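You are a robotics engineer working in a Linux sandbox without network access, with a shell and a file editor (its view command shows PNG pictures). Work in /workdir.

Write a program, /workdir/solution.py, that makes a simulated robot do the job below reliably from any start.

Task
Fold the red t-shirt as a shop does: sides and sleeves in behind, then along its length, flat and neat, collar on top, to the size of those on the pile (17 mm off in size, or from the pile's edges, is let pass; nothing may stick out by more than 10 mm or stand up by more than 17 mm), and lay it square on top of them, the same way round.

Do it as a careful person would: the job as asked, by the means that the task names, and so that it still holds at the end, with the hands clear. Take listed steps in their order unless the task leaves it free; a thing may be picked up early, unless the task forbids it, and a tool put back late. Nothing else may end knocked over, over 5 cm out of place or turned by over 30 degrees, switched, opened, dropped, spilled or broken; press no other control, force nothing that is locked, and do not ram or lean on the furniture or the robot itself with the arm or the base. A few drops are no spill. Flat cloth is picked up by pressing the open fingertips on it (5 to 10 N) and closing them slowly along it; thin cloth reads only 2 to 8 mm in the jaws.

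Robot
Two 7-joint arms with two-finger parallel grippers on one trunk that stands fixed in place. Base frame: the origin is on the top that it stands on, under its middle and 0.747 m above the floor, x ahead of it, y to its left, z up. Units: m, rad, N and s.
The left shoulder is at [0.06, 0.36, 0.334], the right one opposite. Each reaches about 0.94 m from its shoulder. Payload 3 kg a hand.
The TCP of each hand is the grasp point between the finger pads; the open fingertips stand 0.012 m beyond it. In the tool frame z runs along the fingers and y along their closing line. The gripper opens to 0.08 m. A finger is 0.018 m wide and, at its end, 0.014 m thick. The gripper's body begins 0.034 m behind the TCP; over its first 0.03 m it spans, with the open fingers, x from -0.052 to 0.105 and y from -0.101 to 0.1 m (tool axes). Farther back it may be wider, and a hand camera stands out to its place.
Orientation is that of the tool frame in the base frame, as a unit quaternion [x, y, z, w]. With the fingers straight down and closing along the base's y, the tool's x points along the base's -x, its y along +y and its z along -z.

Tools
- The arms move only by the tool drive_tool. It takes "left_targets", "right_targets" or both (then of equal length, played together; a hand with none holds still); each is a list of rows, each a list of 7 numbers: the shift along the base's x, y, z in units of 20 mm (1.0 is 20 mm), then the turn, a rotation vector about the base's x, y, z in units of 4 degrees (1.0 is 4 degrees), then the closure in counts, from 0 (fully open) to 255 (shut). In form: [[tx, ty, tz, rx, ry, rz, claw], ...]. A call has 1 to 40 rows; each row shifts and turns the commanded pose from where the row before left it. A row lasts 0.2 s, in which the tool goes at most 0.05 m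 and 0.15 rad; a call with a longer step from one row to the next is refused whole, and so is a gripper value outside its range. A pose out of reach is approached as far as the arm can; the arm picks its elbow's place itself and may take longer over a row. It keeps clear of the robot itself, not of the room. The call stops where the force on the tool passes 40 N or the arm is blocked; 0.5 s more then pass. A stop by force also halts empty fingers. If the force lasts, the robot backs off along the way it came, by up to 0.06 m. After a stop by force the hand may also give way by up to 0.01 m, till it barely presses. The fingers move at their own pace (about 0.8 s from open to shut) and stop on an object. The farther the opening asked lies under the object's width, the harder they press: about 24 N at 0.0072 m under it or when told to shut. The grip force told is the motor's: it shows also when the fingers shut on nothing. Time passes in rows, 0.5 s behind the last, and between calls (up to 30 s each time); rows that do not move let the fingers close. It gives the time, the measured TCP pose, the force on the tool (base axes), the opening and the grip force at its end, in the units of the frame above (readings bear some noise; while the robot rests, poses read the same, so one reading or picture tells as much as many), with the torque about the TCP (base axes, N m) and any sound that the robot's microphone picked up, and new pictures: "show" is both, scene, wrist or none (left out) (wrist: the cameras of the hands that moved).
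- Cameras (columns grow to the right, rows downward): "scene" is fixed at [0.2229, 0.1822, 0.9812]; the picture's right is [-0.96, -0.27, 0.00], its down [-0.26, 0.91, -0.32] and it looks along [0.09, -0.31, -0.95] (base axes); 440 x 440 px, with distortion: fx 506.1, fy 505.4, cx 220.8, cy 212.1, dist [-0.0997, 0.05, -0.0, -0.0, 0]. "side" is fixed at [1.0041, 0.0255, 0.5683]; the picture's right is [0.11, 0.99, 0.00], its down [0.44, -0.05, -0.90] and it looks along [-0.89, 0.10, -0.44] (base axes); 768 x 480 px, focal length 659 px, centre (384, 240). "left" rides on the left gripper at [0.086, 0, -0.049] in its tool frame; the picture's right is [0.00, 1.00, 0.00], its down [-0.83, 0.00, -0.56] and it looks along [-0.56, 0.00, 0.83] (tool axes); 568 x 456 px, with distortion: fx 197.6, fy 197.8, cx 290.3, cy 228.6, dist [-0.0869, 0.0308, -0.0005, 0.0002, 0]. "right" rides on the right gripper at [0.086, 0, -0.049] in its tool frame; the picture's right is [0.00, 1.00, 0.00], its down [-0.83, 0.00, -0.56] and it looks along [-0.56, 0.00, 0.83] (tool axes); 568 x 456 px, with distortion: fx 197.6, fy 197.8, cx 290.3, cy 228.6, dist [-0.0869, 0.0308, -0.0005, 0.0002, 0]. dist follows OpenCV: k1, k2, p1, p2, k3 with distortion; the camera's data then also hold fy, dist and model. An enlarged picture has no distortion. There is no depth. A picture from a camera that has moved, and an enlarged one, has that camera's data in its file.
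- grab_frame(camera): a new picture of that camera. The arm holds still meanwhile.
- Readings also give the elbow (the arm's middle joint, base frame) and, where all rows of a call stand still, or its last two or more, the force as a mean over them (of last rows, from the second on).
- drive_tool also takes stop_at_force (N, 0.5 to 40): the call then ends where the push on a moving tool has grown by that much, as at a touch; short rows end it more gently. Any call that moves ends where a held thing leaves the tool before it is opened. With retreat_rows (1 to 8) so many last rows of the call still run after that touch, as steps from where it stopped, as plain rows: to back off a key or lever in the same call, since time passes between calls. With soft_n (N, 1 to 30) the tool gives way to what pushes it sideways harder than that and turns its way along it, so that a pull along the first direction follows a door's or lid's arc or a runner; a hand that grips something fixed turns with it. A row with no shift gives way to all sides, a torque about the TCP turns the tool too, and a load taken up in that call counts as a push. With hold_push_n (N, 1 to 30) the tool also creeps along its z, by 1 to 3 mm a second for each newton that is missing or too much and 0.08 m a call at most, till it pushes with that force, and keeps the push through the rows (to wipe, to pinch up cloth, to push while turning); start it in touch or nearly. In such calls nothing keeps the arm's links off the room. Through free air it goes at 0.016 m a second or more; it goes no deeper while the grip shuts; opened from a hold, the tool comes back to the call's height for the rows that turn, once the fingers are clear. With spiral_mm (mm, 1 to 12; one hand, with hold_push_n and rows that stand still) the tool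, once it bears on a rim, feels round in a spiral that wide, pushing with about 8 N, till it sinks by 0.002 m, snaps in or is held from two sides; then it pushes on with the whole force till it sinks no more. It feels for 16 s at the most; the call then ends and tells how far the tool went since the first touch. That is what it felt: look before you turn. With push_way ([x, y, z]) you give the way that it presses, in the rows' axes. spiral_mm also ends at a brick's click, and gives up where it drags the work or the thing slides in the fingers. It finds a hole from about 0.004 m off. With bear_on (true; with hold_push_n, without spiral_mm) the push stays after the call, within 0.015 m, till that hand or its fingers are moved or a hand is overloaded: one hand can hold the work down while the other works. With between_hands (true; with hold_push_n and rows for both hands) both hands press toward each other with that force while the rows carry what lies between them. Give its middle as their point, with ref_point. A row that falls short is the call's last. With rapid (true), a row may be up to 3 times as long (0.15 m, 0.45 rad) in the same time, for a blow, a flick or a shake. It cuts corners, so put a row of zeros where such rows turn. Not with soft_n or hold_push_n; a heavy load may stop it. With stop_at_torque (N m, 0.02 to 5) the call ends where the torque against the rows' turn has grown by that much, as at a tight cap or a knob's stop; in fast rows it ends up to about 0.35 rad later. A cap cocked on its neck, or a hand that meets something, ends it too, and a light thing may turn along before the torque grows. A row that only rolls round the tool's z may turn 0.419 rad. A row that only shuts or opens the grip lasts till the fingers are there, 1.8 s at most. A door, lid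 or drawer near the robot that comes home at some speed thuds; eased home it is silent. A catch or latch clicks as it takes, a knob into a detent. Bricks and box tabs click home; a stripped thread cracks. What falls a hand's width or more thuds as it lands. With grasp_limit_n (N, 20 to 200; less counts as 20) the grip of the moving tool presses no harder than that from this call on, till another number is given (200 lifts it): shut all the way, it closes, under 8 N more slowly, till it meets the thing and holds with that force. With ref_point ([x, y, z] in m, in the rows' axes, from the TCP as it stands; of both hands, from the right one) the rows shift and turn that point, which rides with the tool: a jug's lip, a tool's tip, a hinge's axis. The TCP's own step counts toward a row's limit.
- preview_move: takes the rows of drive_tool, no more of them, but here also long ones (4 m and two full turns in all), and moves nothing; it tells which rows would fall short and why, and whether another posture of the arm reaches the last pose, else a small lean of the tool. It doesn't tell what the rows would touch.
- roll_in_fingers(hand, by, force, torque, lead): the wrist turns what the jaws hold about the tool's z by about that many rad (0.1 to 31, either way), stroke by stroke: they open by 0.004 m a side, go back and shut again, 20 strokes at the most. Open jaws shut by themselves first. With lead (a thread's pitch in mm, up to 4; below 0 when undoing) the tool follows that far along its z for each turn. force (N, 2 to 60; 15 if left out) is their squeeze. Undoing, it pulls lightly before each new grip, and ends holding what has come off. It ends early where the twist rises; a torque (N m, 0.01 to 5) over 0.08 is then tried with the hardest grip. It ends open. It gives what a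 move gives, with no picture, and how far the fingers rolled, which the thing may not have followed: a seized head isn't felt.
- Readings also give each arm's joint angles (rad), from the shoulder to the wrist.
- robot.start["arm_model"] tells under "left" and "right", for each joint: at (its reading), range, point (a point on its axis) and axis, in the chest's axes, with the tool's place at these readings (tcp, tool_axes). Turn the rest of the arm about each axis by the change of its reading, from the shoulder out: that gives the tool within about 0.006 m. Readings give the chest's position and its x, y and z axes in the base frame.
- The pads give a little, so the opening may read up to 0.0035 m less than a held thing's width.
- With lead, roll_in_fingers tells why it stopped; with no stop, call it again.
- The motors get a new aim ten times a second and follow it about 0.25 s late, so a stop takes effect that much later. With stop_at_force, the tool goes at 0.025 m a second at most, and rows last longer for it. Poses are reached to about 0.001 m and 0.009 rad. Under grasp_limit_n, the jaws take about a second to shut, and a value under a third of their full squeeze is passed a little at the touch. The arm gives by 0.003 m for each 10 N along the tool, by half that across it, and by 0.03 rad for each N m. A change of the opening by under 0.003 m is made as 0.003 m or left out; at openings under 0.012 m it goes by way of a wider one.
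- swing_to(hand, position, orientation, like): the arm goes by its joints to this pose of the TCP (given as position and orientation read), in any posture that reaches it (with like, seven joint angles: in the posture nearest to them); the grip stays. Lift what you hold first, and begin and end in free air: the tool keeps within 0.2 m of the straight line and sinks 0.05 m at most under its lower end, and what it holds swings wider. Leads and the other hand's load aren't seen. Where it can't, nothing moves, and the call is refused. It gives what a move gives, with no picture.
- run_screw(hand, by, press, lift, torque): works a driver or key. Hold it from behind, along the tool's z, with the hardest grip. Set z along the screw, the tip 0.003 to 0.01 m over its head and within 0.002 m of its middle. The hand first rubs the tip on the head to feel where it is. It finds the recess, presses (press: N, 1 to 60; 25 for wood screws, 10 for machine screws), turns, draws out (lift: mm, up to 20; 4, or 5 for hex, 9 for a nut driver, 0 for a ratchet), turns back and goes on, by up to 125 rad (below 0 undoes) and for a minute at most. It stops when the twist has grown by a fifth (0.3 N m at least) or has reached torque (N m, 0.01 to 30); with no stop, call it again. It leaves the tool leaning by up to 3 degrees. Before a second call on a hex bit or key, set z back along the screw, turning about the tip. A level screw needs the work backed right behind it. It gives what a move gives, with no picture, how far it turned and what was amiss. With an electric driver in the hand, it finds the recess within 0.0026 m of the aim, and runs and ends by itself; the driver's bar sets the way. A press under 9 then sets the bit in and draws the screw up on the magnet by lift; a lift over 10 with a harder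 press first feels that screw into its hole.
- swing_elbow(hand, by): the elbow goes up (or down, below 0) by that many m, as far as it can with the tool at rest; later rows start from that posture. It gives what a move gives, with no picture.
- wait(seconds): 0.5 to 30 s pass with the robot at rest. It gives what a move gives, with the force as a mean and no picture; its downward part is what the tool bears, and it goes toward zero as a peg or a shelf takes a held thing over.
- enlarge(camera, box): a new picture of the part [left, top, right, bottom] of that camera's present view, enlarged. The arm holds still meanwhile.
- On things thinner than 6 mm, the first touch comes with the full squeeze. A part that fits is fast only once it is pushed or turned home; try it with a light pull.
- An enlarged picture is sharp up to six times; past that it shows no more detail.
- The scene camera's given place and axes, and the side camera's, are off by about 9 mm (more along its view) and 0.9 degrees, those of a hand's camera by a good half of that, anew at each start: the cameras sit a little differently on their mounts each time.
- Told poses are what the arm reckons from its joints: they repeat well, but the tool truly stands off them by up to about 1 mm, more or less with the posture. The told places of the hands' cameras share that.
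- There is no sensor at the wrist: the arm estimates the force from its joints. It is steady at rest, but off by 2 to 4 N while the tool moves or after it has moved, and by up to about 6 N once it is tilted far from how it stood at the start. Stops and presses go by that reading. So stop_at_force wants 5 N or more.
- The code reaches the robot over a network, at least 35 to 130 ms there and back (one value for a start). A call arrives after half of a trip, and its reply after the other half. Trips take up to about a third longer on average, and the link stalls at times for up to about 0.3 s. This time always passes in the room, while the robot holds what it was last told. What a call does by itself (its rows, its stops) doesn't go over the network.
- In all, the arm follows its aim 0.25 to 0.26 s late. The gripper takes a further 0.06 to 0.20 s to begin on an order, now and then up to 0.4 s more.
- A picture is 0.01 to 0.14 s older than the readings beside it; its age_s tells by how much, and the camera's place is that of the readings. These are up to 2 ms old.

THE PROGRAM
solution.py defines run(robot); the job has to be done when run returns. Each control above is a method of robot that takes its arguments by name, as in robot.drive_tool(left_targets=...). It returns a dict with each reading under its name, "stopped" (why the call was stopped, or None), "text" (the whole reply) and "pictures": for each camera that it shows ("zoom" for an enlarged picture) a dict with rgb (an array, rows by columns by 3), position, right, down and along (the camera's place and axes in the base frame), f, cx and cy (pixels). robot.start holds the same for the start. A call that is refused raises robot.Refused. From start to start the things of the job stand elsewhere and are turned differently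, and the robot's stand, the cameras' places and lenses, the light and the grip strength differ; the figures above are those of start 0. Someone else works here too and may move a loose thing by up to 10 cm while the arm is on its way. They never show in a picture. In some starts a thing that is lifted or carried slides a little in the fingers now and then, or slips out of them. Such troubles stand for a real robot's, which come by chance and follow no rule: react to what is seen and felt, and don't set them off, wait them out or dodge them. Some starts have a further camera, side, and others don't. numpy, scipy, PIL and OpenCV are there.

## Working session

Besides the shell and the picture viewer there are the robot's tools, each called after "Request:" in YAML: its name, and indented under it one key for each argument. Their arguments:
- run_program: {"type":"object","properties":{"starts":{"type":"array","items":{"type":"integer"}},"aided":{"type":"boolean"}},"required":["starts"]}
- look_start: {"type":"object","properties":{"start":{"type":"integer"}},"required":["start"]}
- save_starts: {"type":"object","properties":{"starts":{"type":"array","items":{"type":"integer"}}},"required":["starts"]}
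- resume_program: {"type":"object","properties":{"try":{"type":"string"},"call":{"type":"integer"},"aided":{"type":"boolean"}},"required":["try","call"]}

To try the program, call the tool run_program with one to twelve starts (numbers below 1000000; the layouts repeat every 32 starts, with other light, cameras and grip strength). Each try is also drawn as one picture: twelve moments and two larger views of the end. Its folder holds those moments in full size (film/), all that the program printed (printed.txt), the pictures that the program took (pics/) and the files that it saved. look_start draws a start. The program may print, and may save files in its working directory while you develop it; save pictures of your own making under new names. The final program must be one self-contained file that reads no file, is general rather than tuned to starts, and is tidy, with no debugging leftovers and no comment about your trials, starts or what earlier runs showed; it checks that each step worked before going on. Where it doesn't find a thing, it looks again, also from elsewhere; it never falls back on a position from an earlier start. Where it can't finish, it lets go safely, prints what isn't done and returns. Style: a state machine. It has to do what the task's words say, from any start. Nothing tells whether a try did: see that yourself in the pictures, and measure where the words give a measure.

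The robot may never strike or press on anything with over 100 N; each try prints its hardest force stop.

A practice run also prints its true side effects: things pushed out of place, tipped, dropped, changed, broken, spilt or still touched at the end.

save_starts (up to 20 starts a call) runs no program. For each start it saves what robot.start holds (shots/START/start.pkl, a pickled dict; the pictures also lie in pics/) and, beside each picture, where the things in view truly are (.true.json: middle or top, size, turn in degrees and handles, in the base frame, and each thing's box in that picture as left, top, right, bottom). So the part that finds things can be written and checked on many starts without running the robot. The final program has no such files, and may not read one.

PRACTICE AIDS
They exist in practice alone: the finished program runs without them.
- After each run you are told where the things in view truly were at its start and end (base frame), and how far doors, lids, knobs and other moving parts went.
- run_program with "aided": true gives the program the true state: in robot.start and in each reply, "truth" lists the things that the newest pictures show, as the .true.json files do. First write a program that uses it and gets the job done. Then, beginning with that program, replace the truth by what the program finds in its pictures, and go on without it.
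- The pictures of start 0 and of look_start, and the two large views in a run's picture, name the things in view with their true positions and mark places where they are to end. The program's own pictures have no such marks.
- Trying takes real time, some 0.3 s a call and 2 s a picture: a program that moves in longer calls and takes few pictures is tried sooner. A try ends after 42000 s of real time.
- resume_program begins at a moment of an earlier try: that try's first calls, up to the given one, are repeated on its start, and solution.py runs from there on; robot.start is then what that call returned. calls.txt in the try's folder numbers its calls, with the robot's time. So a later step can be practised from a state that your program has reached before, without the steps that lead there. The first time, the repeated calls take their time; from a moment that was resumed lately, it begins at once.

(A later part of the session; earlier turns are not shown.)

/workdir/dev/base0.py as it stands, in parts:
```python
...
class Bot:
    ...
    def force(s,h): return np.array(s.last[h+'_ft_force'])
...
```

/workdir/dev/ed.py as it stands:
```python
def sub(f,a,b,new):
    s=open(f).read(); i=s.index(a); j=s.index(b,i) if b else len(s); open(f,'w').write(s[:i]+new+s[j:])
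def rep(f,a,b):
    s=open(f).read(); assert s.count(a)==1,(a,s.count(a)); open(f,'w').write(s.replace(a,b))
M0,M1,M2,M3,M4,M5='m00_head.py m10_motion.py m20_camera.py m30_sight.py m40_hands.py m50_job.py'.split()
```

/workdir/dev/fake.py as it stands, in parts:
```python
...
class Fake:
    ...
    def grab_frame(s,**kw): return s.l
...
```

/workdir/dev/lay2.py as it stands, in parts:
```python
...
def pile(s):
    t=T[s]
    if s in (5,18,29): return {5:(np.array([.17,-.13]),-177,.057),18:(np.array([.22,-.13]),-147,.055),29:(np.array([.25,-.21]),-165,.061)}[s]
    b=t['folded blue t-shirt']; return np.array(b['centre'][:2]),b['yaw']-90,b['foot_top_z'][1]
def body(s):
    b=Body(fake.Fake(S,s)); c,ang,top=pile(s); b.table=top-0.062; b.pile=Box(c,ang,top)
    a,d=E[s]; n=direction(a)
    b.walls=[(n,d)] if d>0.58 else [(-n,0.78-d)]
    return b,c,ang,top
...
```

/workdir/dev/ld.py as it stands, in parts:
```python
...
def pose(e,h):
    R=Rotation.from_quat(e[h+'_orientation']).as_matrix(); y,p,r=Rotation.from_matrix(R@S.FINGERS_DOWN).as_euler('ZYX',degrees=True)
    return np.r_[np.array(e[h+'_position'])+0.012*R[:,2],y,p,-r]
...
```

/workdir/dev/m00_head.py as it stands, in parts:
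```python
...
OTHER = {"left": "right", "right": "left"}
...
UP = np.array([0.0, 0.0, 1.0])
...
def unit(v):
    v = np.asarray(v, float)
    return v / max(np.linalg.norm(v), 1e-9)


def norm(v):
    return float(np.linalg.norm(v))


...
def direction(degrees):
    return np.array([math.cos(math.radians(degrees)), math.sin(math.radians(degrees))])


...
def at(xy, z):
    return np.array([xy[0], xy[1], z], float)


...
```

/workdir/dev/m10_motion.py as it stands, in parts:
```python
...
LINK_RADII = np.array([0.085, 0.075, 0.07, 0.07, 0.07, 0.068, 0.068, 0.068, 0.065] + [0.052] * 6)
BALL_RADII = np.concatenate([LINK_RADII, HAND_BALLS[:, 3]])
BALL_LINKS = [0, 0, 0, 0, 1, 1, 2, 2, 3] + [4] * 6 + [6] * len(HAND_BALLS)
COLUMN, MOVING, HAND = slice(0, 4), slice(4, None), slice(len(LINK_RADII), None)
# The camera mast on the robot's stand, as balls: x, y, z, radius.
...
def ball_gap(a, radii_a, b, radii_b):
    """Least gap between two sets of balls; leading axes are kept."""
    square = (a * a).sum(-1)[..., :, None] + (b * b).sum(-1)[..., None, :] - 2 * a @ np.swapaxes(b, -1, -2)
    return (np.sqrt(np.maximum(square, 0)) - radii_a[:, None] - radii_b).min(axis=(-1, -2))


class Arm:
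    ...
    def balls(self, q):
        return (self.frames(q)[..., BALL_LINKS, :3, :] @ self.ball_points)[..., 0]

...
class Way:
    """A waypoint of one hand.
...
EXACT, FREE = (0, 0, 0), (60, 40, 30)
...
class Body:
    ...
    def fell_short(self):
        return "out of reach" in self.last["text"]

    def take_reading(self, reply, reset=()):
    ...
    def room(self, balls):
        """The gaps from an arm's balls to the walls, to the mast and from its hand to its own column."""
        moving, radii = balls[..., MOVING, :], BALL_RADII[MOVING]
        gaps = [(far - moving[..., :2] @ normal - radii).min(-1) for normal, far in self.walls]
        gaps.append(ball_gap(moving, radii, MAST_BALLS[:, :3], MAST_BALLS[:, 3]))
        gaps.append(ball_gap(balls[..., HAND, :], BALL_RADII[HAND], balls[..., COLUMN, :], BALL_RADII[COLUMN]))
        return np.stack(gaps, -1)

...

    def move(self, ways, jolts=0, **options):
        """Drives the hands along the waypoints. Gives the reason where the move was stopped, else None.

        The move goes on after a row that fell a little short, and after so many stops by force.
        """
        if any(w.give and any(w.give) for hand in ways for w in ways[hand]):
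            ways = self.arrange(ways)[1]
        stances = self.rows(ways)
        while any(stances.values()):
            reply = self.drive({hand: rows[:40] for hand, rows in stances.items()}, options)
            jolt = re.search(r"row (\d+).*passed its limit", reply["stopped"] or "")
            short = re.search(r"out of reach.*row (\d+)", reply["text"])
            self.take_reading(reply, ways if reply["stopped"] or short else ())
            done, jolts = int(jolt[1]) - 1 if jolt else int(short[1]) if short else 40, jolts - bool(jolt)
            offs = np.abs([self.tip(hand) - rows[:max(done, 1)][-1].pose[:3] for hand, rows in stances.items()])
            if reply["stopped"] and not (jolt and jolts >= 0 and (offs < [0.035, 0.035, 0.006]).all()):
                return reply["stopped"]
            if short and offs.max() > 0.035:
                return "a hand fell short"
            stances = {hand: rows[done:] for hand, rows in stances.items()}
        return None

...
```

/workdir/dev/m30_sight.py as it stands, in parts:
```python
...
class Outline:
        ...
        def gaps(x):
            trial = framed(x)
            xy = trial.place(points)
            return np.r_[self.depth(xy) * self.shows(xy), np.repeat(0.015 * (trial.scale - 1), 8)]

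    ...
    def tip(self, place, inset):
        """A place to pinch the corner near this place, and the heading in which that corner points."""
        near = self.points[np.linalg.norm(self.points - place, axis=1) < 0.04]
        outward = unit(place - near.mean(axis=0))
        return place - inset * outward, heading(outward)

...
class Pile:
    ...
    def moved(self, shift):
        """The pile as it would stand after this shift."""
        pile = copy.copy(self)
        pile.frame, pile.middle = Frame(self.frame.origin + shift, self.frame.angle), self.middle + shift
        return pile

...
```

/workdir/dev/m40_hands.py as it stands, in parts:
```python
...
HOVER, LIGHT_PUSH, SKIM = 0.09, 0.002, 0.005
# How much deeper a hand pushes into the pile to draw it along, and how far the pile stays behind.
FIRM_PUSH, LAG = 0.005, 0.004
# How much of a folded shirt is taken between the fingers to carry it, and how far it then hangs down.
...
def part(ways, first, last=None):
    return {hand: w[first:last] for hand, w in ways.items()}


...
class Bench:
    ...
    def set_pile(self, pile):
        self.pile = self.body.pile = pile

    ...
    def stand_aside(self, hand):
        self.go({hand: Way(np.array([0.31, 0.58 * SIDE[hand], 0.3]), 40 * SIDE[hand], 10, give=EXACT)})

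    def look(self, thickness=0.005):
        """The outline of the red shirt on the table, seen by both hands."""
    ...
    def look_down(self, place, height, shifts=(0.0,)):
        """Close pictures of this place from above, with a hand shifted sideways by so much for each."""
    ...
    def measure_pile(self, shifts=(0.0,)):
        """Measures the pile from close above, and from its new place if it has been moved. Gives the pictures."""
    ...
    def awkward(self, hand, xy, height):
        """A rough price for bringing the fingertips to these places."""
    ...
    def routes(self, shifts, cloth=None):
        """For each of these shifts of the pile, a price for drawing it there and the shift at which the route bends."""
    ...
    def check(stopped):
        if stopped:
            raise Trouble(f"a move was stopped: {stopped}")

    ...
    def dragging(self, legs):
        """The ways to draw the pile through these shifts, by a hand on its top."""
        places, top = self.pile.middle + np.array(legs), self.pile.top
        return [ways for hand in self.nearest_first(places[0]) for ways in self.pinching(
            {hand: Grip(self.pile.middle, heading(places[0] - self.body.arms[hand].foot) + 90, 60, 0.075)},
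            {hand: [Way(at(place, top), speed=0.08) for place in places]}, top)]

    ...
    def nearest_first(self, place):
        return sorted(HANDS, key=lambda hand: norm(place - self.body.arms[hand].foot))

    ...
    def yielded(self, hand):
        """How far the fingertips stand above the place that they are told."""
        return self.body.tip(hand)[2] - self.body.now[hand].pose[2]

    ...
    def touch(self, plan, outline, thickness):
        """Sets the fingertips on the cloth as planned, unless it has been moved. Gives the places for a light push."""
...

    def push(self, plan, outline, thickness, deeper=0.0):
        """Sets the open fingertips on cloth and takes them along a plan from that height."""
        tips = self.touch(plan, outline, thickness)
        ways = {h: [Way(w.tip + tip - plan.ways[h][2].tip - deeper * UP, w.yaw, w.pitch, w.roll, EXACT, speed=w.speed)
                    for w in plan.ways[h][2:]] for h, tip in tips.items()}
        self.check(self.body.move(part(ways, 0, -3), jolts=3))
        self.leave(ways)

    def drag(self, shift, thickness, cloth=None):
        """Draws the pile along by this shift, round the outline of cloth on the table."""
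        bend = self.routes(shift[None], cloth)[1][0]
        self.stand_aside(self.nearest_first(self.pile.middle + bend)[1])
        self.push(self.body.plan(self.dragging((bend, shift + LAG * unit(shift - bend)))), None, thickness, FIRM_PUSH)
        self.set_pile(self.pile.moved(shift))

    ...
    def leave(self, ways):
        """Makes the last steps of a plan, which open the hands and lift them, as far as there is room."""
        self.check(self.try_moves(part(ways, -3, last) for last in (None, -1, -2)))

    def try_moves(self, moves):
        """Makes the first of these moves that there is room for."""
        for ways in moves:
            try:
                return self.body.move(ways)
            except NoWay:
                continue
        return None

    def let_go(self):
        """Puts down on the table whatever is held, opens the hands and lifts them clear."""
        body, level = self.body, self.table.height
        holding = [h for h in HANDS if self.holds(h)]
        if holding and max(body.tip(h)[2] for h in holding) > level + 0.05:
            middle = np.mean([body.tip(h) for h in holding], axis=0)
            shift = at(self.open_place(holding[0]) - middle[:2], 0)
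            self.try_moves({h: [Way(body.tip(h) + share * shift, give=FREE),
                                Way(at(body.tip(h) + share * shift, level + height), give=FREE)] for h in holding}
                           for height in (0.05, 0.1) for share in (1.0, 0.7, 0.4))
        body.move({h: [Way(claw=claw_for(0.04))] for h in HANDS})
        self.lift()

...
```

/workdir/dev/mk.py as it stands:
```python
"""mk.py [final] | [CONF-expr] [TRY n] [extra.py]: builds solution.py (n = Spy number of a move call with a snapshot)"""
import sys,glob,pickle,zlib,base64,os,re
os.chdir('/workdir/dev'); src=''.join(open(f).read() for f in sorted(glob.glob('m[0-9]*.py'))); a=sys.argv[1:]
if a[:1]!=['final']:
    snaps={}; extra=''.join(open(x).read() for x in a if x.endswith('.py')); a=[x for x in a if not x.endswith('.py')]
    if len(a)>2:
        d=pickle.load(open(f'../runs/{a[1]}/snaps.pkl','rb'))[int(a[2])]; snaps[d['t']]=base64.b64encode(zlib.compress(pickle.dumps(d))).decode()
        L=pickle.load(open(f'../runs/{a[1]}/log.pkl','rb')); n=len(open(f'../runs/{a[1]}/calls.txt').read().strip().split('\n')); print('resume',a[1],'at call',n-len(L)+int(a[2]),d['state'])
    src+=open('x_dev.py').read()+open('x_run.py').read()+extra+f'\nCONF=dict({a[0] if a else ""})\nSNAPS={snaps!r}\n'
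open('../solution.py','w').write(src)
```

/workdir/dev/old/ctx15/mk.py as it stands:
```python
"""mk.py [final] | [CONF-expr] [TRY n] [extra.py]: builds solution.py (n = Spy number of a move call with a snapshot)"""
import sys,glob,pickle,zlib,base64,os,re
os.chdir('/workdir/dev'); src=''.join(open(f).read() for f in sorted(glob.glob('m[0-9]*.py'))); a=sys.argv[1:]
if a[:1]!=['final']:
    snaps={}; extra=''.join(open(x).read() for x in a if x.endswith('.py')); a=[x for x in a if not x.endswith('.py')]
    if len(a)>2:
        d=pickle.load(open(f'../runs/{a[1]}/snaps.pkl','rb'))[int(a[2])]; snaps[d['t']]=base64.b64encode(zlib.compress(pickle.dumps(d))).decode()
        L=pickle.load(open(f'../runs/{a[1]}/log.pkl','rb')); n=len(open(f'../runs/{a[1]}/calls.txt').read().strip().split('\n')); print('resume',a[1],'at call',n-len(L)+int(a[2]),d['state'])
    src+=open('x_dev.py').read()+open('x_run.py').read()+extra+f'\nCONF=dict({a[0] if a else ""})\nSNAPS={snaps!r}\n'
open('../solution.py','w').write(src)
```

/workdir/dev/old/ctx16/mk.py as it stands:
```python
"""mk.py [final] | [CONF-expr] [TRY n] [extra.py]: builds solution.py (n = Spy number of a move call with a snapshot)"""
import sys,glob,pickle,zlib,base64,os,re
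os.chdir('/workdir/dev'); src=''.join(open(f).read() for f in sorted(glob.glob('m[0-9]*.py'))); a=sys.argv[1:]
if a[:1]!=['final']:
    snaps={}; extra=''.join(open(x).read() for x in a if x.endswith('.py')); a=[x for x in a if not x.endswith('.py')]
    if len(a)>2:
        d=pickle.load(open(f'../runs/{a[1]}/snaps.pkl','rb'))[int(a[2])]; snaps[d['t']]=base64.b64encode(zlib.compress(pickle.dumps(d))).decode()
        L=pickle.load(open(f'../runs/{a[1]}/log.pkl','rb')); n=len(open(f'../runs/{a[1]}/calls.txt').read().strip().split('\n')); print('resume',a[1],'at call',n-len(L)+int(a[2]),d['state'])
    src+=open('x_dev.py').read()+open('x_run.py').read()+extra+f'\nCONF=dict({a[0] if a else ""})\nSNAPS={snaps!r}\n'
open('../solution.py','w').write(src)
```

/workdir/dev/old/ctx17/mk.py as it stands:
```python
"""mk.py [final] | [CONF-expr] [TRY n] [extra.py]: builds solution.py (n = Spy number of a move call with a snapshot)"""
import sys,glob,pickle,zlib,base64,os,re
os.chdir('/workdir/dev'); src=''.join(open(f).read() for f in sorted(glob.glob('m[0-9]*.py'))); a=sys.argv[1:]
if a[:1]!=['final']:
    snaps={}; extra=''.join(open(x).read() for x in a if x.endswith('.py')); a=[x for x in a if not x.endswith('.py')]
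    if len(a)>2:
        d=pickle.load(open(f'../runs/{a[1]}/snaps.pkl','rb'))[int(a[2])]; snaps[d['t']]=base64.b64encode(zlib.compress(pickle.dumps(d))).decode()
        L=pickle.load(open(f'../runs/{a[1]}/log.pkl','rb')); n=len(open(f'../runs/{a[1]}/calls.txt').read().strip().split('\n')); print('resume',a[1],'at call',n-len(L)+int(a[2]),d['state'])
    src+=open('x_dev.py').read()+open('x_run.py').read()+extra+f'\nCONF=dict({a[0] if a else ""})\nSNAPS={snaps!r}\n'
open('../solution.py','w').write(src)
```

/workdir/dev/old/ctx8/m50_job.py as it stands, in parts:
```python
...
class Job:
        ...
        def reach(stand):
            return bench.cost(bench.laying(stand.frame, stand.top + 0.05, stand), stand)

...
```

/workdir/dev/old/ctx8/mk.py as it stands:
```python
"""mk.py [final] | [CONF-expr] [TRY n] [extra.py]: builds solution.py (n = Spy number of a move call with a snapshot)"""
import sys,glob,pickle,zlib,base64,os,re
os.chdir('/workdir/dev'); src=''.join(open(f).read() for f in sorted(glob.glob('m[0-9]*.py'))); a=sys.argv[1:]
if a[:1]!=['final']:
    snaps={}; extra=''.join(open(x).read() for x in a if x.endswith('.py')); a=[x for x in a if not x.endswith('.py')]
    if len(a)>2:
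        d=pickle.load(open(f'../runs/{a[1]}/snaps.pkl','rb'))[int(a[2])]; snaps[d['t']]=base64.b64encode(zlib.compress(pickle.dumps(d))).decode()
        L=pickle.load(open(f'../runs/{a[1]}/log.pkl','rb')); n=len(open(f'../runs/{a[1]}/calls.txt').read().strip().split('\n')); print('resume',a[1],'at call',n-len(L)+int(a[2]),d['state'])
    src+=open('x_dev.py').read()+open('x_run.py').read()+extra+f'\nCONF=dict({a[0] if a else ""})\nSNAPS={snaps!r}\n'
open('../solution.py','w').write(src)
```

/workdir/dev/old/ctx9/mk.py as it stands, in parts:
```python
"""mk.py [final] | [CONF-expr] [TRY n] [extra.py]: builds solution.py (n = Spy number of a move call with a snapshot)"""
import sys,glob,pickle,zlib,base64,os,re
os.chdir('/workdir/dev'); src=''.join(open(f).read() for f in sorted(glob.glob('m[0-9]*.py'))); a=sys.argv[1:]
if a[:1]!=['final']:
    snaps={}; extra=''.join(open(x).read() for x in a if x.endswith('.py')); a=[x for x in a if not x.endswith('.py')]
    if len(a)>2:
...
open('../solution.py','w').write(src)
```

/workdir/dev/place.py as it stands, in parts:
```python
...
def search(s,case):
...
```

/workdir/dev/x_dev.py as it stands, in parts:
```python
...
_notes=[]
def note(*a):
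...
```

Request:
run_program:
  starts: [370,363,367,372,366,330,332,316,379,349,293,262]
  aided: true

```text
start 370: the program ran to its end; ended at 210 s after 195 calls; force stops 7, the hardest at 62 N; side effects: tee pile was pushed out of place; picture: runs/080_start370/film.png
truly, at the start (base frame, m): red t-shirt middle [0.136, 0.124, 0.015], its own corners (two of the hem, then the upper outer ends) [[0.095, 0.086, -0.004], [0.138, 0.131, -0.005], [0.186, 0.075, -0.006], [0.058, 0.22, -0.006]], the middle of its top edge [0.169, 0.172, -0.005], 22% lying open; folded blue t-shirt middle [0.232, -0.124, 0.045], turned -48.0 degrees
truly, at the end (base frame, m): red t-shirt middle [0.127, 0.13, 0.015], its own corners (two of the hem, then the upper outer ends) [[0.082, 0.092, -0.005], [0.133, 0.136, -0.005], [0.172, 0.075, -0.006], [0.058, 0.229, -0.006]], the middle of its top edge [0.167, 0.173, -0.005], 21% lying open; folded blue t-shirt middle [0.141, -0.06, 0.045], turned -49.0 degrees; folded yellow t-shirt middle [0.149, -0.062, 0.024], turned -48.0 degrees; folded green t-shirt middle [0.145, -0.067, 0.003], turned -48.0 degrees

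start 363: the program ran to its end; ended at 241 s after 213 calls; force stops 2, the hardest at 50 N; side effects: tee pile was pushed out of place; picture: runs/080_start363/film.png
truly, at the start (base frame, m): red t-shirt middle [0.235, 0.182, 0.018], its own corners (two of the hem, then the upper outer ends) [[0.289, 0.194, 0.0], [0.23, 0.177, -0.002], [0.215, 0.249, -0.002], [0.254, 0.06, -0.002]], the middle of its top edge [0.183, 0.157, -0.002], 22% lying open; folded blue t-shirt middle [0.192, 0.569, 0.049], turned 102.0 degrees; folded yellow t-shirt middle [0.182, 0.572, 0.027], turned 104.0 degrees; folded green t-shirt middle [0.189, 0.566, 0.007], turned 101.0 degrees
truly, at the end (base frame, m): red t-shirt middle [0.235, 0.182, 0.018], its own corners (two of the hem, then the upper outer ends) [[0.289, 0.194, 0.0], [0.23, 0.177, -0.002], [0.215, 0.249, -0.002], [0.254, 0.06, -0.002]], the middle of its top edge [0.183, 0.157, -0.002], 22% lying open; folded blue t-shirt middle [0.099, 0.619, 0.048], turned 100.0 degrees; folded yellow t-shirt middle [0.09, 0.622, 0.027], turned 102.0 degrees; folded green t-shirt middle [0.097, 0.621, 0.007], turned 102.0 degrees

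start 367: the program ran to its end; ended at 217 s after 210 calls; force stops 2, the hardest at 60 N; side effects: tee pile was pushed out of place; picture: runs/080_start367/film.png
truly, at the start (base frame, m): red t-shirt middle [0.171, 0.152, 0.015], its own corners (two of the hem, then the upper outer ends) [[0.225, 0.164, -0.004], [0.166, 0.148, -0.006], [0.152, 0.22, -0.006], [0.19, 0.031, -0.006]], the middle of its top edge [0.119, 0.128, -0.005], 22% lying open; folded blue t-shirt middle [0.189, 0.534, 0.045], turned 63.0 degrees; folded green t-shirt middle [0.186, 0.536, 0.003], turned 61.0 degrees
truly, at the end (base frame, m): red t-shirt middle [0.171, 0.152, 0.015], its own corners (two of the hem, then the upper outer ends) [[0.225, 0.164, -0.004], [0.166, 0.148, -0.006], [0.152, 0.22, -0.006], [0.19, 0.031, -0.006]], the middle of its top edge [0.119, 0.128, -0.005], 22% lying open; folded blue t-shirt middle [0.224, 0.493, 0.045], turned 60.0 degrees; folded yellow t-shirt middle [0.217, 0.503, 0.024], turned 62.0 degrees; folded green t-shirt middle [0.22, 0.494, 0.003], turned 59.0 degrees

start 372: the program ran to its end; ended at 210 s after 205 calls; force stops 6, the hardest at 59 N; side effects: none; picture: runs/080_start372/film.png
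truly, at the start (base frame, m): red t-shirt middle [0.202, -0.128, 0.021], its own corners (two of the hem, then the upper outer ends) [[0.169, -0.172, 0.003], [0.203, -0.12, 0.001], [0.261, -0.166, 0.001], [0.108, -0.048, 0.001]], the middle of its top edge [0.225, -0.075, 0.001], 22% lying open; folded blue t-shirt middle [0.301, -0.461, 0.052], turned -108.0 degrees; folded yellow t-shirt middle [0.308, -0.464, 0.03], turned -107.0 degrees; folded green t-shirt middle [0.303, -0.455, 0.01], turned -109.0 degrees
truly, at the end (base frame, m): red t-shirt middle [0.202, -0.128, 0.021], its own corners (two of the hem, then the upper outer ends) [[0.169, -0.172, 0.003], [0.203, -0.12, 0.001], [0.261, -0.166, 0.001], [0.108, -0.048, 0.001]], the middle of its top edge [0.225, -0.075, 0.001], 22% lying open; folded blue t-shirt middle [0.304, -0.46, 0.051], turned -108.0 degrees; folded yellow t-shirt middle [0.31, -0.463, 0.03], turned -106.0 degrees; folded green t-shirt middle [0.304, -0.455, 0.01], turned -108.0 degrees

start 366: the program ran to its end; ended at 232 s after 197 calls; force stops 1, the hardest at 71 N; side effects: tee pile was pushed out of place; picture: runs/080_start366/film.png
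truly, at the start (base frame, m): red t-shirt middle [0.213, 0.057, 0.015], its own corners (two of the hem, then the upper outer ends) [[0.266, 0.075, -0.004], [0.209, 0.052, -0.005], [0.188, 0.123, -0.006], [0.244, -0.062, -0.005]], the middle of its top edge [0.164, 0.028, -0.005], 22% lying open; folded blue t-shirt middle [0.323, 0.487, 0.045], turned 39.0 degrees; folded yellow t-shirt middle [0.319, 0.496, 0.024], turned 40.0 degrees; folded green t-shirt middle [0.318, 0.486, 0.003], turned 37.0 degrees
truly, at the end (base frame, m): red t-shirt middle [0.213, 0.057, 0.015], its own corners (two of the hem, then the upper outer ends) [[0.266, 0.075, -0.004], [0.209, 0.052, -0.005], [0.188, 0.123, -0.006], [0.244, -0.062, -0.005]], the middle of its top edge [0.164, 0.028, -0.005], 22% lying open; folded blue t-shirt middle [0.299, 0.541, 0.045], turned 39.0 degrees; folded yellow t-shirt middle [0.293, 0.551, 0.024], turned 40.0 degrees; folded green t-shirt middle [0.291, 0.54, 0.003], turned 38.0 degrees

start 330: the program ran to its end; ended at 214 s after 191 calls; force stops 5, the hardest at 50 N; side effects: tee pile was pushed out of place; picture: runs/080_start330/film.png
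truly, at the start (base frame, m): red t-shirt middle [0.216, 0.098, 0.018], its own corners (two of the hem, then the upper outer ends) [[0.263, 0.129, 0.0], [0.213, 0.092, -0.002], [0.174, 0.155, -0.002], [0.277, -0.008, -0.002]], the middle of its top edge [0.176, 0.057, -0.001], 22% lying open; folded blue t-shirt middle [0.304, 0.532, 0.049], turned 82.0 degrees; folded yellow t-shirt middle [0.291, 0.533, 0.027], turned 83.0 degrees; folded green t-shirt middle [0.297, 0.529, 0.007], turned 81.0 degrees
truly, at the end (base frame, m): red t-shirt middle [0.216, 0.098, 0.018], its own corners (two of the hem, then the upper outer ends) [[0.263, 0.129, 0.0], [0.213, 0.092, -0.002], [0.174, 0.155, -0.002], [0.277, -0.008, -0.002]], the middle of its top edge [0.176, 0.057, -0.001], 22% lying open; folded blue t-shirt middle [0.221, 0.696, 0.048], turned 82.0 degrees; folded yellow t-shirt middle [0.207, 0.697, 0.027], turned 83.0 degrees; folded green t-shirt middle [0.213, 0.692, 0.007], turned 80.0 degrees

start 332: the program ran to its end; ended at 222 s after 201 calls; force stops 2, the hardest at 51 N; side effects: tee pile was pushed out of place; picture: runs/080_start332/film.png
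truly, at the start (base frame, m): red t-shirt middle [0.248, -0.149, 0.014], its own corners (two of the hem, then the upper outer ends) [[0.195, -0.164, -0.005], [0.253, -0.144, -0.007], [0.271, -0.215, -0.007], [0.223, -0.028, -0.007]], the middle of its top edge [0.299, -0.121, -0.006], 22% lying open; folded blue t-shirt middle [0.381, -0.523, 0.044], turned -107.0 degrees; folded yellow t-shirt middle [0.387, -0.525, 0.023], turned -106.0 degrees; folded green t-shirt middle [0.382, -0.518, 0.002], turned -108.0 degrees
truly, at the end (base frame, m): red t-shirt middle [0.248, -0.149, 0.014], its own corners (two of the hem, then the upper outer ends) [[0.195, -0.164, -0.005], [0.253, -0.144, -0.007], [0.271, -0.215, -0.007], [0.223, -0.028, -0.007]], the middle of its top edge [0.299, -0.121, -0.006], 22% lying open; folded blue t-shirt middle [0.338, -0.621, 0.044], turned -107.0 degrees; folded yellow t-shirt middle [0.341, -0.625, 0.023], turned -106.0 degrees; folded green t-shirt middle [0.335, -0.618, 0.002], turned -108.0 degrees

start 316: the program ran to its end; ended at 236 s after 226 calls; force stops 1, the hardest at 52 N; side effects: tee pile was pushed out of place; picture: runs/080_start316/film.png
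truly, at the start (base frame, m): red t-shirt middle [0.217, -0.037, 0.016], its own corners (two of the hem, then the upper outer ends) [[0.273, -0.033, -0.003], [0.211, -0.041, -0.005], [0.208, 0.032, -0.005], [0.217, -0.16, -0.005]], the middle of its top edge [0.162, -0.054, -0.004], 22% lying open; folded blue t-shirt middle [0.388, 0.369, 0.046], turned 53.0 degrees; folded yellow t-shirt middle [0.382, 0.373, 0.025], turned 54.0 degrees; folded green t-shirt middle [0.384, 0.365, 0.004], turned 51.0 degrees
truly, at the end (base frame, m): red t-shirt middle [0.217, -0.037, 0.016], its own corners (two of the hem, then the upper outer ends) [[0.273, -0.033, -0.003], [0.211, -0.041, -0.005], [0.208, 0.032, -0.005], [0.217, -0.16, -0.005]], the middle of its top edge [0.162, -0.054, -0.004], 22% lying open; folded blue t-shirt middle [0.393, 0.423, 0.045], turned 50.0 degrees; folded yellow t-shirt middle [0.388, 0.427, 0.025], turned 53.0 degrees; folded green t-shirt middle [0.393, 0.421, 0.004], turned 52.0 degrees

start 379: the program ran to its end; ended at 218 s after 202 calls; force stops 0; side effects: none; picture: runs/080_start379/film.png
truly, at the start (base frame, m): red t-shirt middle [0.2, -0.117, 0.012], its own corners (two of the hem, then the upper outer ends) [[0.248, -0.087, -0.007], [0.197, -0.123, -0.008], [0.16, -0.059, -0.009], [0.258, -0.226, -0.008]], the middle of its top edge [0.159, -0.157, -0.008], 22% lying open
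truly, at the end (base frame, m): red t-shirt middle [0.2, -0.117, 0.012], its own corners (two of the hem, then the upper outer ends) [[0.248, -0.087, -0.007], [0.197, -0.123, -0.008], [0.16, -0.059, -0.009], [0.258, -0.226, -0.008]], the middle of its top edge [0.159, -0.157, -0.008], 22% lying open; folded blue t-shirt middle [0.297, 0.273, 0.041], turned 102.0 degrees; folded yellow t-shirt middle [0.285, 0.267, 0.021], turned 104.0 degrees; folded green t-shirt middle [0.292, 0.266, 0.0], turned 101.0 degrees

start 349: the program ran to its end; ended at 228 s after 212 calls; force stops 3, the hardest at 51 N; side effects: tee pile was pushed out of place; picture: runs/080_start349/film.png
truly, at the start (base frame, m): red t-shirt middle [0.219, 0.08, 0.021], its own corners (two of the hem, then the upper outer ends) [[0.172, 0.05, 0.002], [0.222, 0.086, 0.001], [0.26, 0.023, 0.0], [0.159, 0.188, 0.001]], the middle of its top edge [0.259, 0.121, 0.001], 22% lying open; folded blue t-shirt middle [0.27, -0.242, 0.051], turned -65.0 degrees; folded yellow t-shirt middle [0.281, -0.236, 0.03], turned -64.0 degrees; folded green t-shirt middle [0.273, -0.232, 0.009], turned -67.0 degrees
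truly, at the end (base frame, m): red t-shirt middle [0.219, 0.08, 0.021], its own corners (two of the hem, then the upper outer ends) [[0.172, 0.05, 0.002], [0.222, 0.086, 0.001], [0.26, 0.023, 0.0], [0.159, 0.188, 0.001]], the middle of its top edge [0.259, 0.121, 0.001], 22% lying open; folded blue t-shirt middle [0.234, -0.199, 0.051], turned -69.0 degrees; folded yellow t-shirt middle [0.244, -0.194, 0.03], turned -66.0 degrees; folded green t-shirt middle [0.237, -0.195, 0.009], turned -67.0 degrees

start 293: the program ran to its end; ended at 204 s after 190 calls; force stops 6, the hardest at 50 N; side effects: tee pile was pushed out of place; picture: runs/080_start293/film.png
truly, at the start (base frame, m): red t-shirt middle [0.187, 0.141, 0.017], its own corners (two of the hem, then the upper outer ends) [[0.14, 0.112, -0.002], [0.19, 0.147, -0.003], [0.227, 0.084, -0.004], [0.129, 0.25, -0.003]], the middle of its top edge [0.228, 0.182, -0.003], 22% lying open
truly, at the end (base frame, m): red t-shirt middle [0.187, 0.141, 0.017], its own corners (two of the hem, then the upper outer ends) [[0.14, 0.112, -0.002], [0.19, 0.147, -0.003], [0.227, 0.084, -0.004], [0.129, 0.25, -0.003]], the middle of its top edge [0.228, 0.182, -0.003], 22% lying open; folded blue t-shirt middle [0.263, -0.161, 0.047], turned -75.0 degrees; folded yellow t-shirt middle [0.273, -0.163, 0.026], turned -74.0 degrees; folded green t-shirt middle [0.266, -0.157, 0.005], turned -76.0 degrees

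start 262: the program ran to its end; ended at 209 s after 194 calls; force stops 2, the hardest at 53 N; side effects: none; picture: runs/080_start262/film.png
truly, at the start (base frame, m): red t-shirt middle [0.223, -0.052, 0.021], its own corners (two of the hem, then the upper outer ends) [[0.271, -0.025, 0.003], [0.219, -0.059, 0.001], [0.185, 0.007, 0.001], [0.276, -0.164, 0.001]], the middle of its top edge [0.18, -0.091, 0.001], 22% lying open
truly, at the end (base frame, m): red t-shirt middle [0.223, -0.052, 0.021], its own corners (two of the hem, then the upper outer ends) [[0.271, -0.025, 0.003], [0.219, -0.059, 0.001], [0.185, 0.007, 0.001], [0.276, -0.164, 0.001]], the middle of its top edge [0.18, -0.091, 0.001], 22% lying open; folded blue t-shirt middle [0.309, 0.238, 0.051], turned 106.0 degrees; folded yellow t-shirt middle [0.296, 0.232, 0.03], turned 107.0 degrees; folded green t-shirt middle [0.303, 0.227, 0.01], turned 104.0 degrees
```

```bash
cd /workdir/dev; cat ../runs/080_*/notes.txt | grep '^DRAG' | awk '{print $2}' | sort | uniq -c; grep '^DRAG.*row\|^PRINT' ../runs/080_*/notes.txt | cut -c17-20,30-160
```

```text
     72 A
     71 B
     71 C
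t262t:DRAG B left 19 [0.1, 0.2, 1.8] ['row 4', '53 N']
t262t:DRAG C left 16 [-1.3, 0.2, 6.0] ['row 4', '51 N']
t293t:DRAG A right 30 [-2.0, -2.1, 5.4] ['row 3', '40 N']
t293t:PRINT not enough reach for the left arm near [ 0.11 -0.07  0.14]
t293t:DRAG C right 29 [-2.7, -3.5, 8.3] ['row 3', '50 N']
t293t:DRAG A right 23 [-1.8, -2.6, 11.2] ['row 3', '40 N']
t293t:DRAG C right 29 [-1.7, -2.3, 7.1] ['row 4', '41 N']
t293t:DRAG C right 22 [-1.4, -0.8, 6.2] ['row 4', '47 N']
t293t:DRAG B right 28 [-1.3, -1.5, 5.2] ['row 3', '44 N']
t316t:DRAG A left 11 [-2.5, -1.9, 4.4] ['row 2', '52 N']
t330t:DRAG B left 17 [-1.0, 0.4, 4.9] ['row 3', '46 N']
t330t:DRAG C left 15 [-0.8, -0.6, 5.3] ['row 2', '50 N']
t330t:DRAG B left 12 [-2.0, -2.0, 8.7] ['row 3', '44 N']
t330t:DRAG A left 11 [-1.0, -1.1, 6.5] ['row 2', '40 N']
t330t:DRAG B left 11 [-0.7, 0.0, 3.4] ['row 3', '40 N']
t332t:DRAG B right 9 [-1.0, 0.4, 5.0] ['row 4', '51 N']
t332t:DRAG A right 8 [-0.9, -0.4, 5.5] ['row 4', '40 N']
t349t:DRAG B right 29 [-0.9, -0.1, 8.3] ['row 3', '40 N']
t349t:DRAG C right 22 [-0.8, -0.6, 9.1] ['row 4', '51 N']
t349t:DRAG A right 30 [-2.5, 2.0, 5.6] ['row 3', '49 N']
t363t:DRAG A left 25 [-0.2, -0.5, 5.4] ['row 2', '40 N']
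t363t:DRAG A left 21 [-0.9, -1.4, 5.4] ['row 3', '50 N']
t366t:DRAG C left 14 [-1.6, 0.3, 10.0] ['row 3', '71 N']
t367t:DRAG A left 30 [-0.2, 1.5, 9.4] ['row 3', '60 N']
t370t:DRAG A right 18 [-0.7, 2.7, 6.0] ['row 3', '40 N']
t370t:DRAG B right 17 [0.8, 2.1, 4.2] ['row 3', '45 N']
t370t:DRAG C right 17 [-1.0, -0.2, 7.3] ['row 5', '44 N']
t370t:DRAG A right 17 [-0.6, -1.0, 6.5] ['row 3', '40 N']
t370t:DRAG A right 24 [-0.2, -0.9, 10.0] ['row 2', '48 N']
t370t:DRAG A right 16 [-0.1, 0.6, 7.6] ['row 3', '58 N']
t370t:DRAG C right 19 [-0.9, 0.8, 7.6] ['row 4', '62 N']
t370t:PRINT not enough gap for the other arm near [ 0.15 -0.05  0.15]
t372t:DRAG A right 22 [-0.2, -0.4, 6.3] ['row 3', '59 N']
t372t:DRAG B right 24 [-1.3, -0.3, 8.0] ['row 2', '40 N']
t372t:DRAG C right 22 [-0.7, 0.2, 8.9] ['row 4', '40 N']
t372t:DRAG A right 21 [0.2, -0.1, 4.3] ['row 2', '40 N']
t372t:DRAG A right 21 [-2.0, -0.8, 5.2] ['row 3', '40 N']
t372t:DRAG B right 20 [-1.6, -0.1, 8.9] ['row 4', '54 N']
```

```bash
cd /workdir/dev; cat > c13.py <<'E'
def go(job):
    b=job.bench; body=job.body; s=job.survey
    while s.__name__!='make_room': s=s()
    cloth=b.look(); h=b.nearest_first(b.pile.middle)[0]; out=unit(b.pile.middle-body.arms[h].foot); home=b.pile.middle
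    ring=np.array([0.05*direction(a) for a in range(0,360,15)]); shift=ring[np.argmin(b.routes(ring,cloth)[0]+100*np.abs(ring@out))]
    b.stand_aside(OTHER[h])
    for i in range(20):
        v='ABCD'[(i+i//4)%4]; sh=shift if norm(b.pile.middle-home)<0.025 else home-b.pile.middle
        try:
            plan=body.plan(b.dragging((sh/2,sh))); (hand,tip),=b.touch(plan,None,0.004).items(); w=plan.ways[hand][2]; top=tip; tip=tip-FIRM_PUSH*UP; u=at(unit(sh),0)
            W=lambda p,**k:Way(p,w.yaw,w.pitch,w.roll,EXACT,**k); end=W(tip+at(sh,0),speed=.08)
            if v=='A': st=body.move({hand:[W(tip,speed=0.003),end]})
            if v=='B': st=body.move({hand:[Way(rows=5),W(body.now[hand].pose[:3]+at(sh,0),speed=.08)]},hold_push_n=10,push_way=[0,0,-1]); body.take_reading(body.last,(hand,))
            if v=='C': st=body.move({hand:[W(top-.001*UP)]}) or body.move({hand:[W(top-.003*UP)]}) or body.move({hand:[W(tip)]}) or body.move({hand:[end]})
            if v=='D': st=body.move({hand:[W(tip+.02*u,speed=.02),end]})
            got=body.tip(hand)[:2]-tip[:2]; note('DRAG',v,hand,round(w.pitch),body.last[hand+'_ft_force'],round(norm(got),3),re.findall(r'row \d+|\d+ N',st or ''))
            b.set_pile(b.pile.moved(got))
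            body.move({hand:[Way(body.tip(hand)+0.03*UP)]})
        except Trouble as e: note('PRINT',e); b.let_go()
E
python3 mk.py "go=go" c13.py
```

```text
(no output)
```

Request:
run_program:
  starts: [370,372,330,293,349,367,402,404]
  aided: true

```text
start 370: the program ran to its end; ended at 250 s after 221 calls; force stops 2, the hardest at 57 N; side effects: none; picture: runs/081_start370/film.png
truly, at the start (base frame, m): red t-shirt middle [0.136, 0.124, 0.015], its own corners (two of the hem, then the upper outer ends) [[0.095, 0.086, -0.004], [0.138, 0.131, -0.005], [0.186, 0.075, -0.006], [0.058, 0.22, -0.006]], the middle of its top edge [0.169, 0.172, -0.005], 22% lying open; folded blue t-shirt middle [0.232, -0.124, 0.045], turned -48.0 degrees
truly, at the end (base frame, m): red t-shirt middle [0.136, 0.124, 0.015], its own corners (two of the hem, then the upper outer ends) [[0.095, 0.086, -0.004], [0.138, 0.131, -0.005], [0.186, 0.075, -0.006], [0.058, 0.22, -0.006]], the middle of its top edge [0.169, 0.172, -0.005], 22% lying open; folded blue t-shirt middle [0.256, -0.137, 0.044], turned -49.0 degrees; folded yellow t-shirt middle [0.265, -0.137, 0.024], turned -47.0 degrees; folded green t-shirt middle [0.256, -0.138, 0.003], turned -50.0 degrees

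start 372: the program ran to its end; ended at 253 s after 238 calls; force stops 1, the hardest at 40 N; side effects: none; picture: runs/081_start372/film.png
truly, at the start (base frame, m): red t-shirt middle [0.202, -0.128, 0.021], its own corners (two of the hem, then the upper outer ends) [[0.169, -0.172, 0.003], [0.203, -0.12, 0.001], [0.261, -0.166, 0.001], [0.108, -0.048, 0.001]], the middle of its top edge [0.225, -0.075, 0.001], 22% lying open; folded blue t-shirt middle [0.301, -0.461, 0.052], turned -108.0 degrees; folded yellow t-shirt middle [0.308, -0.464, 0.03], turned -107.0 degrees; folded green t-shirt middle [0.303, -0.455, 0.01], turned -109.0 degrees
truly, at the end (base frame, m): red t-shirt middle [0.202, -0.128, 0.021], its own corners (two of the hem, then the upper outer ends) [[0.169, -0.172, 0.003], [0.203, -0.12, 0.001], [0.261, -0.166, 0.001], [0.108, -0.048, 0.001]], the middle of its top edge [0.225, -0.075, 0.001], 22% lying open; folded blue t-shirt middle [0.295, -0.457, 0.051], turned -110.0 degrees; folded yellow t-shirt middle [0.3, -0.459, 0.03], turned -108.0 degrees; folded green t-shirt middle [0.295, -0.452, 0.01], turned -110.0 degrees

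start 330: the program ran to its end; ended at 244 s after 213 calls; force stops 0; side effects: none; picture: runs/081_start330/film.png
truly, at the start (base frame, m): red t-shirt middle [0.216, 0.098, 0.018], its own corners (two of the hem, then the upper outer ends) [[0.263, 0.129, 0.0], [0.213, 0.092, -0.002], [0.174, 0.155, -0.002], [0.277, -0.008, -0.002]], the middle of its top edge [0.176, 0.057, -0.001], 22% lying open; folded blue t-shirt middle [0.304, 0.532, 0.049], turned 82.0 degrees; folded yellow t-shirt middle [0.291, 0.533, 0.027], turned 83.0 degrees; folded green t-shirt middle [0.297, 0.529, 0.007], turned 81.0 degrees
truly, at the end (base frame, m): red t-shirt middle [0.216, 0.098, 0.018], its own corners (two of the hem, then the upper outer ends) [[0.263, 0.129, 0.0], [0.213, 0.092, -0.002], [0.174, 0.155, -0.002], [0.277, -0.008, -0.002]], the middle of its top edge [0.176, 0.057, -0.001], 22% lying open; folded blue t-shirt middle [0.303, 0.537, 0.048], turned 82.0 degrees; folded yellow t-shirt middle [0.289, 0.536, 0.027], turned 84.0 degrees; folded green t-shirt middle [0.295, 0.532, 0.007], turned 81.0 degrees

start 293: the program ran to its end; ended at 254 s after 233 calls; force stops 3, the hardest at 52 N; side effects: tee pile was pushed out of place; picture: runs/081_start293/film.png
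truly, at the start (base frame, m): red t-shirt middle [0.187, 0.141, 0.017], its own corners (two of the hem, then the upper outer ends) [[0.14, 0.112, -0.002], [0.19, 0.147, -0.003], [0.227, 0.084, -0.004], [0.129, 0.25, -0.003]], the middle of its top edge [0.228, 0.182, -0.003], 22% lying open
truly, at the end (base frame, m): red t-shirt middle [0.187, 0.141, 0.017], its own corners (two of the hem, then the upper outer ends) [[0.14, 0.112, -0.002], [0.19, 0.147, -0.003], [0.227, 0.084, -0.004], [0.129, 0.25, -0.003]], the middle of its top edge [0.228, 0.182, -0.003], 22% lying open; folded blue t-shirt middle [0.137, -0.137, 0.047], turned -76.0 degrees; folded yellow t-shirt middle [0.146, -0.138, 0.026], turned -75.0 degrees; folded green t-shirt middle [0.137, -0.132, 0.005], turned -77.0 degrees

start 349: the program ran to its end; ended at 243 s after 216 calls; force stops 0; side effects: none; picture: runs/081_start349/film.png
truly, at the start (base frame, m): red t-shirt middle [0.219, 0.08, 0.021], its own corners (two of the hem, then the upper outer ends) [[0.172, 0.05, 0.002], [0.222, 0.086, 0.001], [0.26, 0.023, 0.0], [0.159, 0.188, 0.001]], the middle of its top edge [0.259, 0.121, 0.001], 22% lying open; folded blue t-shirt middle [0.27, -0.242, 0.051], turned -65.0 degrees; folded yellow t-shirt middle [0.281, -0.236, 0.03], turned -64.0 degrees; folded green t-shirt middle [0.273, -0.232, 0.009], turned -67.0 degrees
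truly, at the end (base frame, m): red t-shirt middle [0.219, 0.08, 0.021], its own corners (two of the hem, then the upper outer ends) [[0.172, 0.05, 0.002], [0.222, 0.086, 0.001], [0.26, 0.023, 0.0], [0.159, 0.188, 0.001]], the middle of its top edge [0.259, 0.121, 0.001], 22% lying open; folded blue t-shirt middle [0.278, -0.259, 0.051], turned -65.0 degrees; folded yellow t-shirt middle [0.29, -0.255, 0.03], turned -64.0 degrees; folded green t-shirt middle [0.282, -0.251, 0.009], turned -66.0 degrees

start 367: the program ran to its end; ended at 265 s after 253 calls; force stops 1, the hardest at 40 N; side effects: none; picture: runs/081_start367/film.png
truly, at the start (base frame, m): red t-shirt middle [0.171, 0.152, 0.015], its own corners (two of the hem, then the upper outer ends) [[0.225, 0.164, -0.004], [0.166, 0.148, -0.006], [0.152, 0.22, -0.006], [0.19, 0.031, -0.006]], the middle of its top edge [0.119, 0.128, -0.005], 22% lying open; folded blue t-shirt middle [0.189, 0.534, 0.045], turned 63.0 degrees; folded green t-shirt middle [0.186, 0.536, 0.003], turned 61.0 degrees
truly, at the end (base frame, m): red t-shirt middle [0.171, 0.152, 0.015], its own corners (two of the hem, then the upper outer ends) [[0.225, 0.164, -0.004], [0.166, 0.148, -0.006], [0.152, 0.22, -0.006], [0.19, 0.031, -0.006]], the middle of its top edge [0.119, 0.128, -0.005], 22% lying open; folded blue t-shirt middle [0.155, 0.556, 0.045], turned 62.0 degrees; folded yellow t-shirt middle [0.149, 0.567, 0.024], turned 64.0 degrees; folded green t-shirt middle [0.152, 0.557, 0.003], turned 61.0 degrees

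start 402: the program ran to its end; ended at 258 s after 235 calls; force stops 2, the hardest at 62 N; side effects: none; picture: runs/081_start402/film.png
truly, at the start (base frame, m): red t-shirt middle [0.136, 0.124, 0.015], its own corners (two of the hem, then the upper outer ends) [[0.095, 0.086, -0.004], [0.138, 0.131, -0.005], [0.186, 0.075, -0.006], [0.058, 0.22, -0.006]], the middle of its top edge [0.169, 0.172, -0.005], 22% lying open
truly, at the end (base frame, m): red t-shirt middle [0.136, 0.124, 0.015], its own corners (two of the hem, then the upper outer ends) [[0.095, 0.086, -0.004], [0.138, 0.131, -0.005], [0.186, 0.075, -0.006], [0.058, 0.22, -0.006]], the middle of its top edge [0.169, 0.172, -0.005], 22% lying open; folded blue t-shirt middle [0.224, -0.112, 0.044], turned -52.0 degrees; folded yellow t-shirt middle [0.232, -0.113, 0.024], turned -50.0 degrees; folded green t-shirt middle [0.225, -0.117, 0.003], turned -50.0 degrees

start 404: the program ran to its end; ended at 257 s after 224 calls; force stops 0; side effects: none; picture: runs/081_start404/film.png
truly, at the start (base frame, m): red t-shirt middle [0.202, -0.128, 0.021], its own corners (two of the hem, then the upper outer ends) [[0.169, -0.172, 0.003], [0.203, -0.12, 0.001], [0.261, -0.166, 0.001], [0.108, -0.048, 0.001]], the middle of its top edge [0.225, -0.075, 0.001], 22% lying open; folded blue t-shirt middle [0.301, -0.461, 0.052], turned -108.0 degrees; folded yellow t-shirt middle [0.308, -0.464, 0.03], turned -107.0 degrees; folded green t-shirt middle [0.303, -0.455, 0.01], turned -109.0 degrees
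truly, at the end (base frame, m): red t-shirt middle [0.202, -0.128, 0.021], its own corners (two of the hem, then the upper outer ends) [[0.169, -0.172, 0.003], [0.203, -0.12, 0.001], [0.261, -0.166, 0.001], [0.108, -0.048, 0.001]], the middle of its top edge [0.225, -0.075, 0.001], 22% lying open; folded blue t-shirt middle [0.305, -0.44, 0.051], turned -113.0 degrees; folded yellow t-shirt middle [0.31, -0.442, 0.03], turned -111.0 degrees; folded green t-shirt middle [0.304, -0.438, 0.01], turned -111.0 degrees
```

```bash
cd /workdir/dev; cat ../runs/081_*/notes.txt | grep '^DRAG' | tr -d '[],' | awk '{n[$2]++; f[$2]+=$7; d[$2]+=$8} END{for(k in n) print k,n[k],f[k]/n[k],d[k]/n[k]}'; grep '^DRAG.*row\|^PRINT\|CRASH' ../runs/081_*/notes.txt | cut -c18-20,31-160
```

```text
A 40 14.5925 0.045575
B 40 8.9425 0.04895
C 39 14.4692 0.0457436
D 39 13.5769 0.0483077
293:PRINT a move was stopped: stopped in row 1 (right hand): the force on the tool passed its limit at 49 N (the readings are from af
293:DRAG A right 30 [-1.2, -2.8, 7.1] 0.001 ['row 5', '52 N']
293:PRINT a move was stopped: stopped in row 1 (right hand): the force on the tool passed its limit at 40 N (the readings are from af
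367:DRAG C left 31 [0.1, 1.7, 1.8] 0.002 ['row 1', '40 N']
370:DRAG C right 17 [-0.5, 0.1, 7.0] 0.0 ['row 1', '43 N']
370:DRAG A right 17 [-1.6, 0.6, 8.4] 0.0 ['row 8', '57 N']
402:DRAG A right 18 [-0.5, -0.6, 4.0] 0.001 ['row 3', '40 N']
402:DRAG D right 18 [-0.9, -0.7, 7.5] 0.017 ['row 7', '62 N']
```

```bash
cd /workdir/dev; cat > /tmp/w/e1.py <<'E'
from ed import *
rep(M4,"# How much deeper a hand pushes into the pile to draw it along, and how far the pile stays behind.\nFIRM_PUSH, LAG = 0.005, 0.004","# With how many newtons a hand pushes on the pile to draw it along, and how far the pile stays behind.\nFIRM_PUSH, LAG = 11, 0.004")
sub(M4,"    def push(self","    def drag(self",'''    def push(self, plan, outline, thickness, force=None):
        """Sets the open fingertips on cloth and takes them along a plan from that height, lightly or with this force."""
        body, tips = self.body, self.touch(plan, outline, thickness)
        ways = {h: [Way(w.tip + tip - plan.ways[h][2].tip, w.yaw, w.pitch, w.roll, EXACT, rows=w.rows, speed=w.speed)
                    for w in plan.ways[h][2:]] for h, tip in tips.items()}
        options = {"hold_push_n": force, "push_way": [0, 0, -1]} if force else {}
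        self.check(body.move(part(ways, 0, -3), jolts=3, **options))
        self.leave(ways)
        body.take_reading(body.last, ways if force else ())

''')
rep(M4,"{hand: [Way(at(place, top), speed=0.08) for place in places]}, top)]","{hand: [Way(at(self.pile.middle, top), rows=4)] + [Way(at(place, top), speed=0.08) for place in places]}, top)]")
rep(M1,"COLUMN, MOVING, HAND = slice(0, 4), slice(4, None), slice(len(LINK_RADII), None)","COLUMN, MOVING, FOREARM, HAND = slice(0, 4), slice(4, None), slice(9, len(LINK_RADII)), slice(len(LINK_RADII), None)")
rep(M1,"to the mast and from its hand to its own column.","to the mast, and from its hand and forearm to its own column.")
rep(M1,"        gaps.append(ball_gap(balls[..., HAND, :], BALL_RADII[HAND], balls[..., COLUMN, :], BALL_RADII[COLUMN]))\n",
"        gaps += [ball_gap(balls[..., link, :], BALL_RADII[link] + more, balls[..., COLUMN, :], BALL_RADII[COLUMN])\n                 for link, more in ((HAND, 0.0), (FOREARM, 0.022))]\n")
sub(M4,"    def try_moves(self","    def let_go",'''    def try_moves(self, moves):
        """Makes the first of these moves that there is room for, on the model and as the robot sees it."""
        stopped = None
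        for ways in moves:
            with contextlib.suppress(NoWay):
                stopped = self.body.move(ways)
                if not (stopped and self.body.fell_short()):
                    break
                self.body.raise_elbows(ways)
        return stopped

''')
rep(M1,"    def move(self, ways, jolts=0",'''    def raise_elbows(self, hands):
        """Frees those of the arms that have come too close to the robot's body."""
        for hand in [h for h in hands if re.search(h + " hand out of reach.*body", self.last["text"])]:
            with contextlib.suppress(self.robot.Refused):
                self.take_reading(self.robot.swing_elbow(hand=hand, by=0.06), (hand,))

    def move(self, ways, jolts=0''')
E
python3 - < /tmp/w/e1.py; cat > c13.py <<'E'
def go(job):
    b=job.bench; body=job.body; s=job.survey
    while s.__name__!='make_room': s=s()
    cloth=b.look(); h=b.nearest_first(b.pile.middle)[0]; out=unit(b.pile.middle-body.arms[h].foot); home=b.pile.middle
    ring=np.array([0.13*direction(a) for a in range(0,360,15)]); shift=ring[np.argmin(b.routes(ring,cloth)[0]+b.awkward(h,home+ring,.05)+30*np.abs(ring@out))]
    def true():
        t=[t for t in b.robot.grab_frame(camera=h)['truth'] if 'blue' in t['name']][0]; return np.array(t['centre'][:2]),t['yaw']
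    b.look_down(home,b.pile.top); p0,a0=true()
    for i in range(16):
        F=globals()['FIRM_PUSH']=(10,13)[(i//2)%2]; sh=shift if norm(b.pile.middle-home)<0.05 else home-b.pile.middle
        try:
            n=len(_notes); b.drag(sh,0.004,cloth); p,a=true(); d=p-p0; stops=[x[-100:-85] for x in _notes[n:] if x.startswith('STOP')]
            note('DRAG',F,round(1000*(d-sh)@unit(sh)),round(abs(a-a0),1),len(stops),round(1000*b.yielded(h),1)); b.set_pile(b.pile.moved(d-sh)); p0,a0=p,a
        except Trouble as e: note('PRINT',F,e); b.let_go(); b.measure_pile(); p0,a0=true()
E
python3 mk.py "go=go" c13.py
```

```text
(no output)
```

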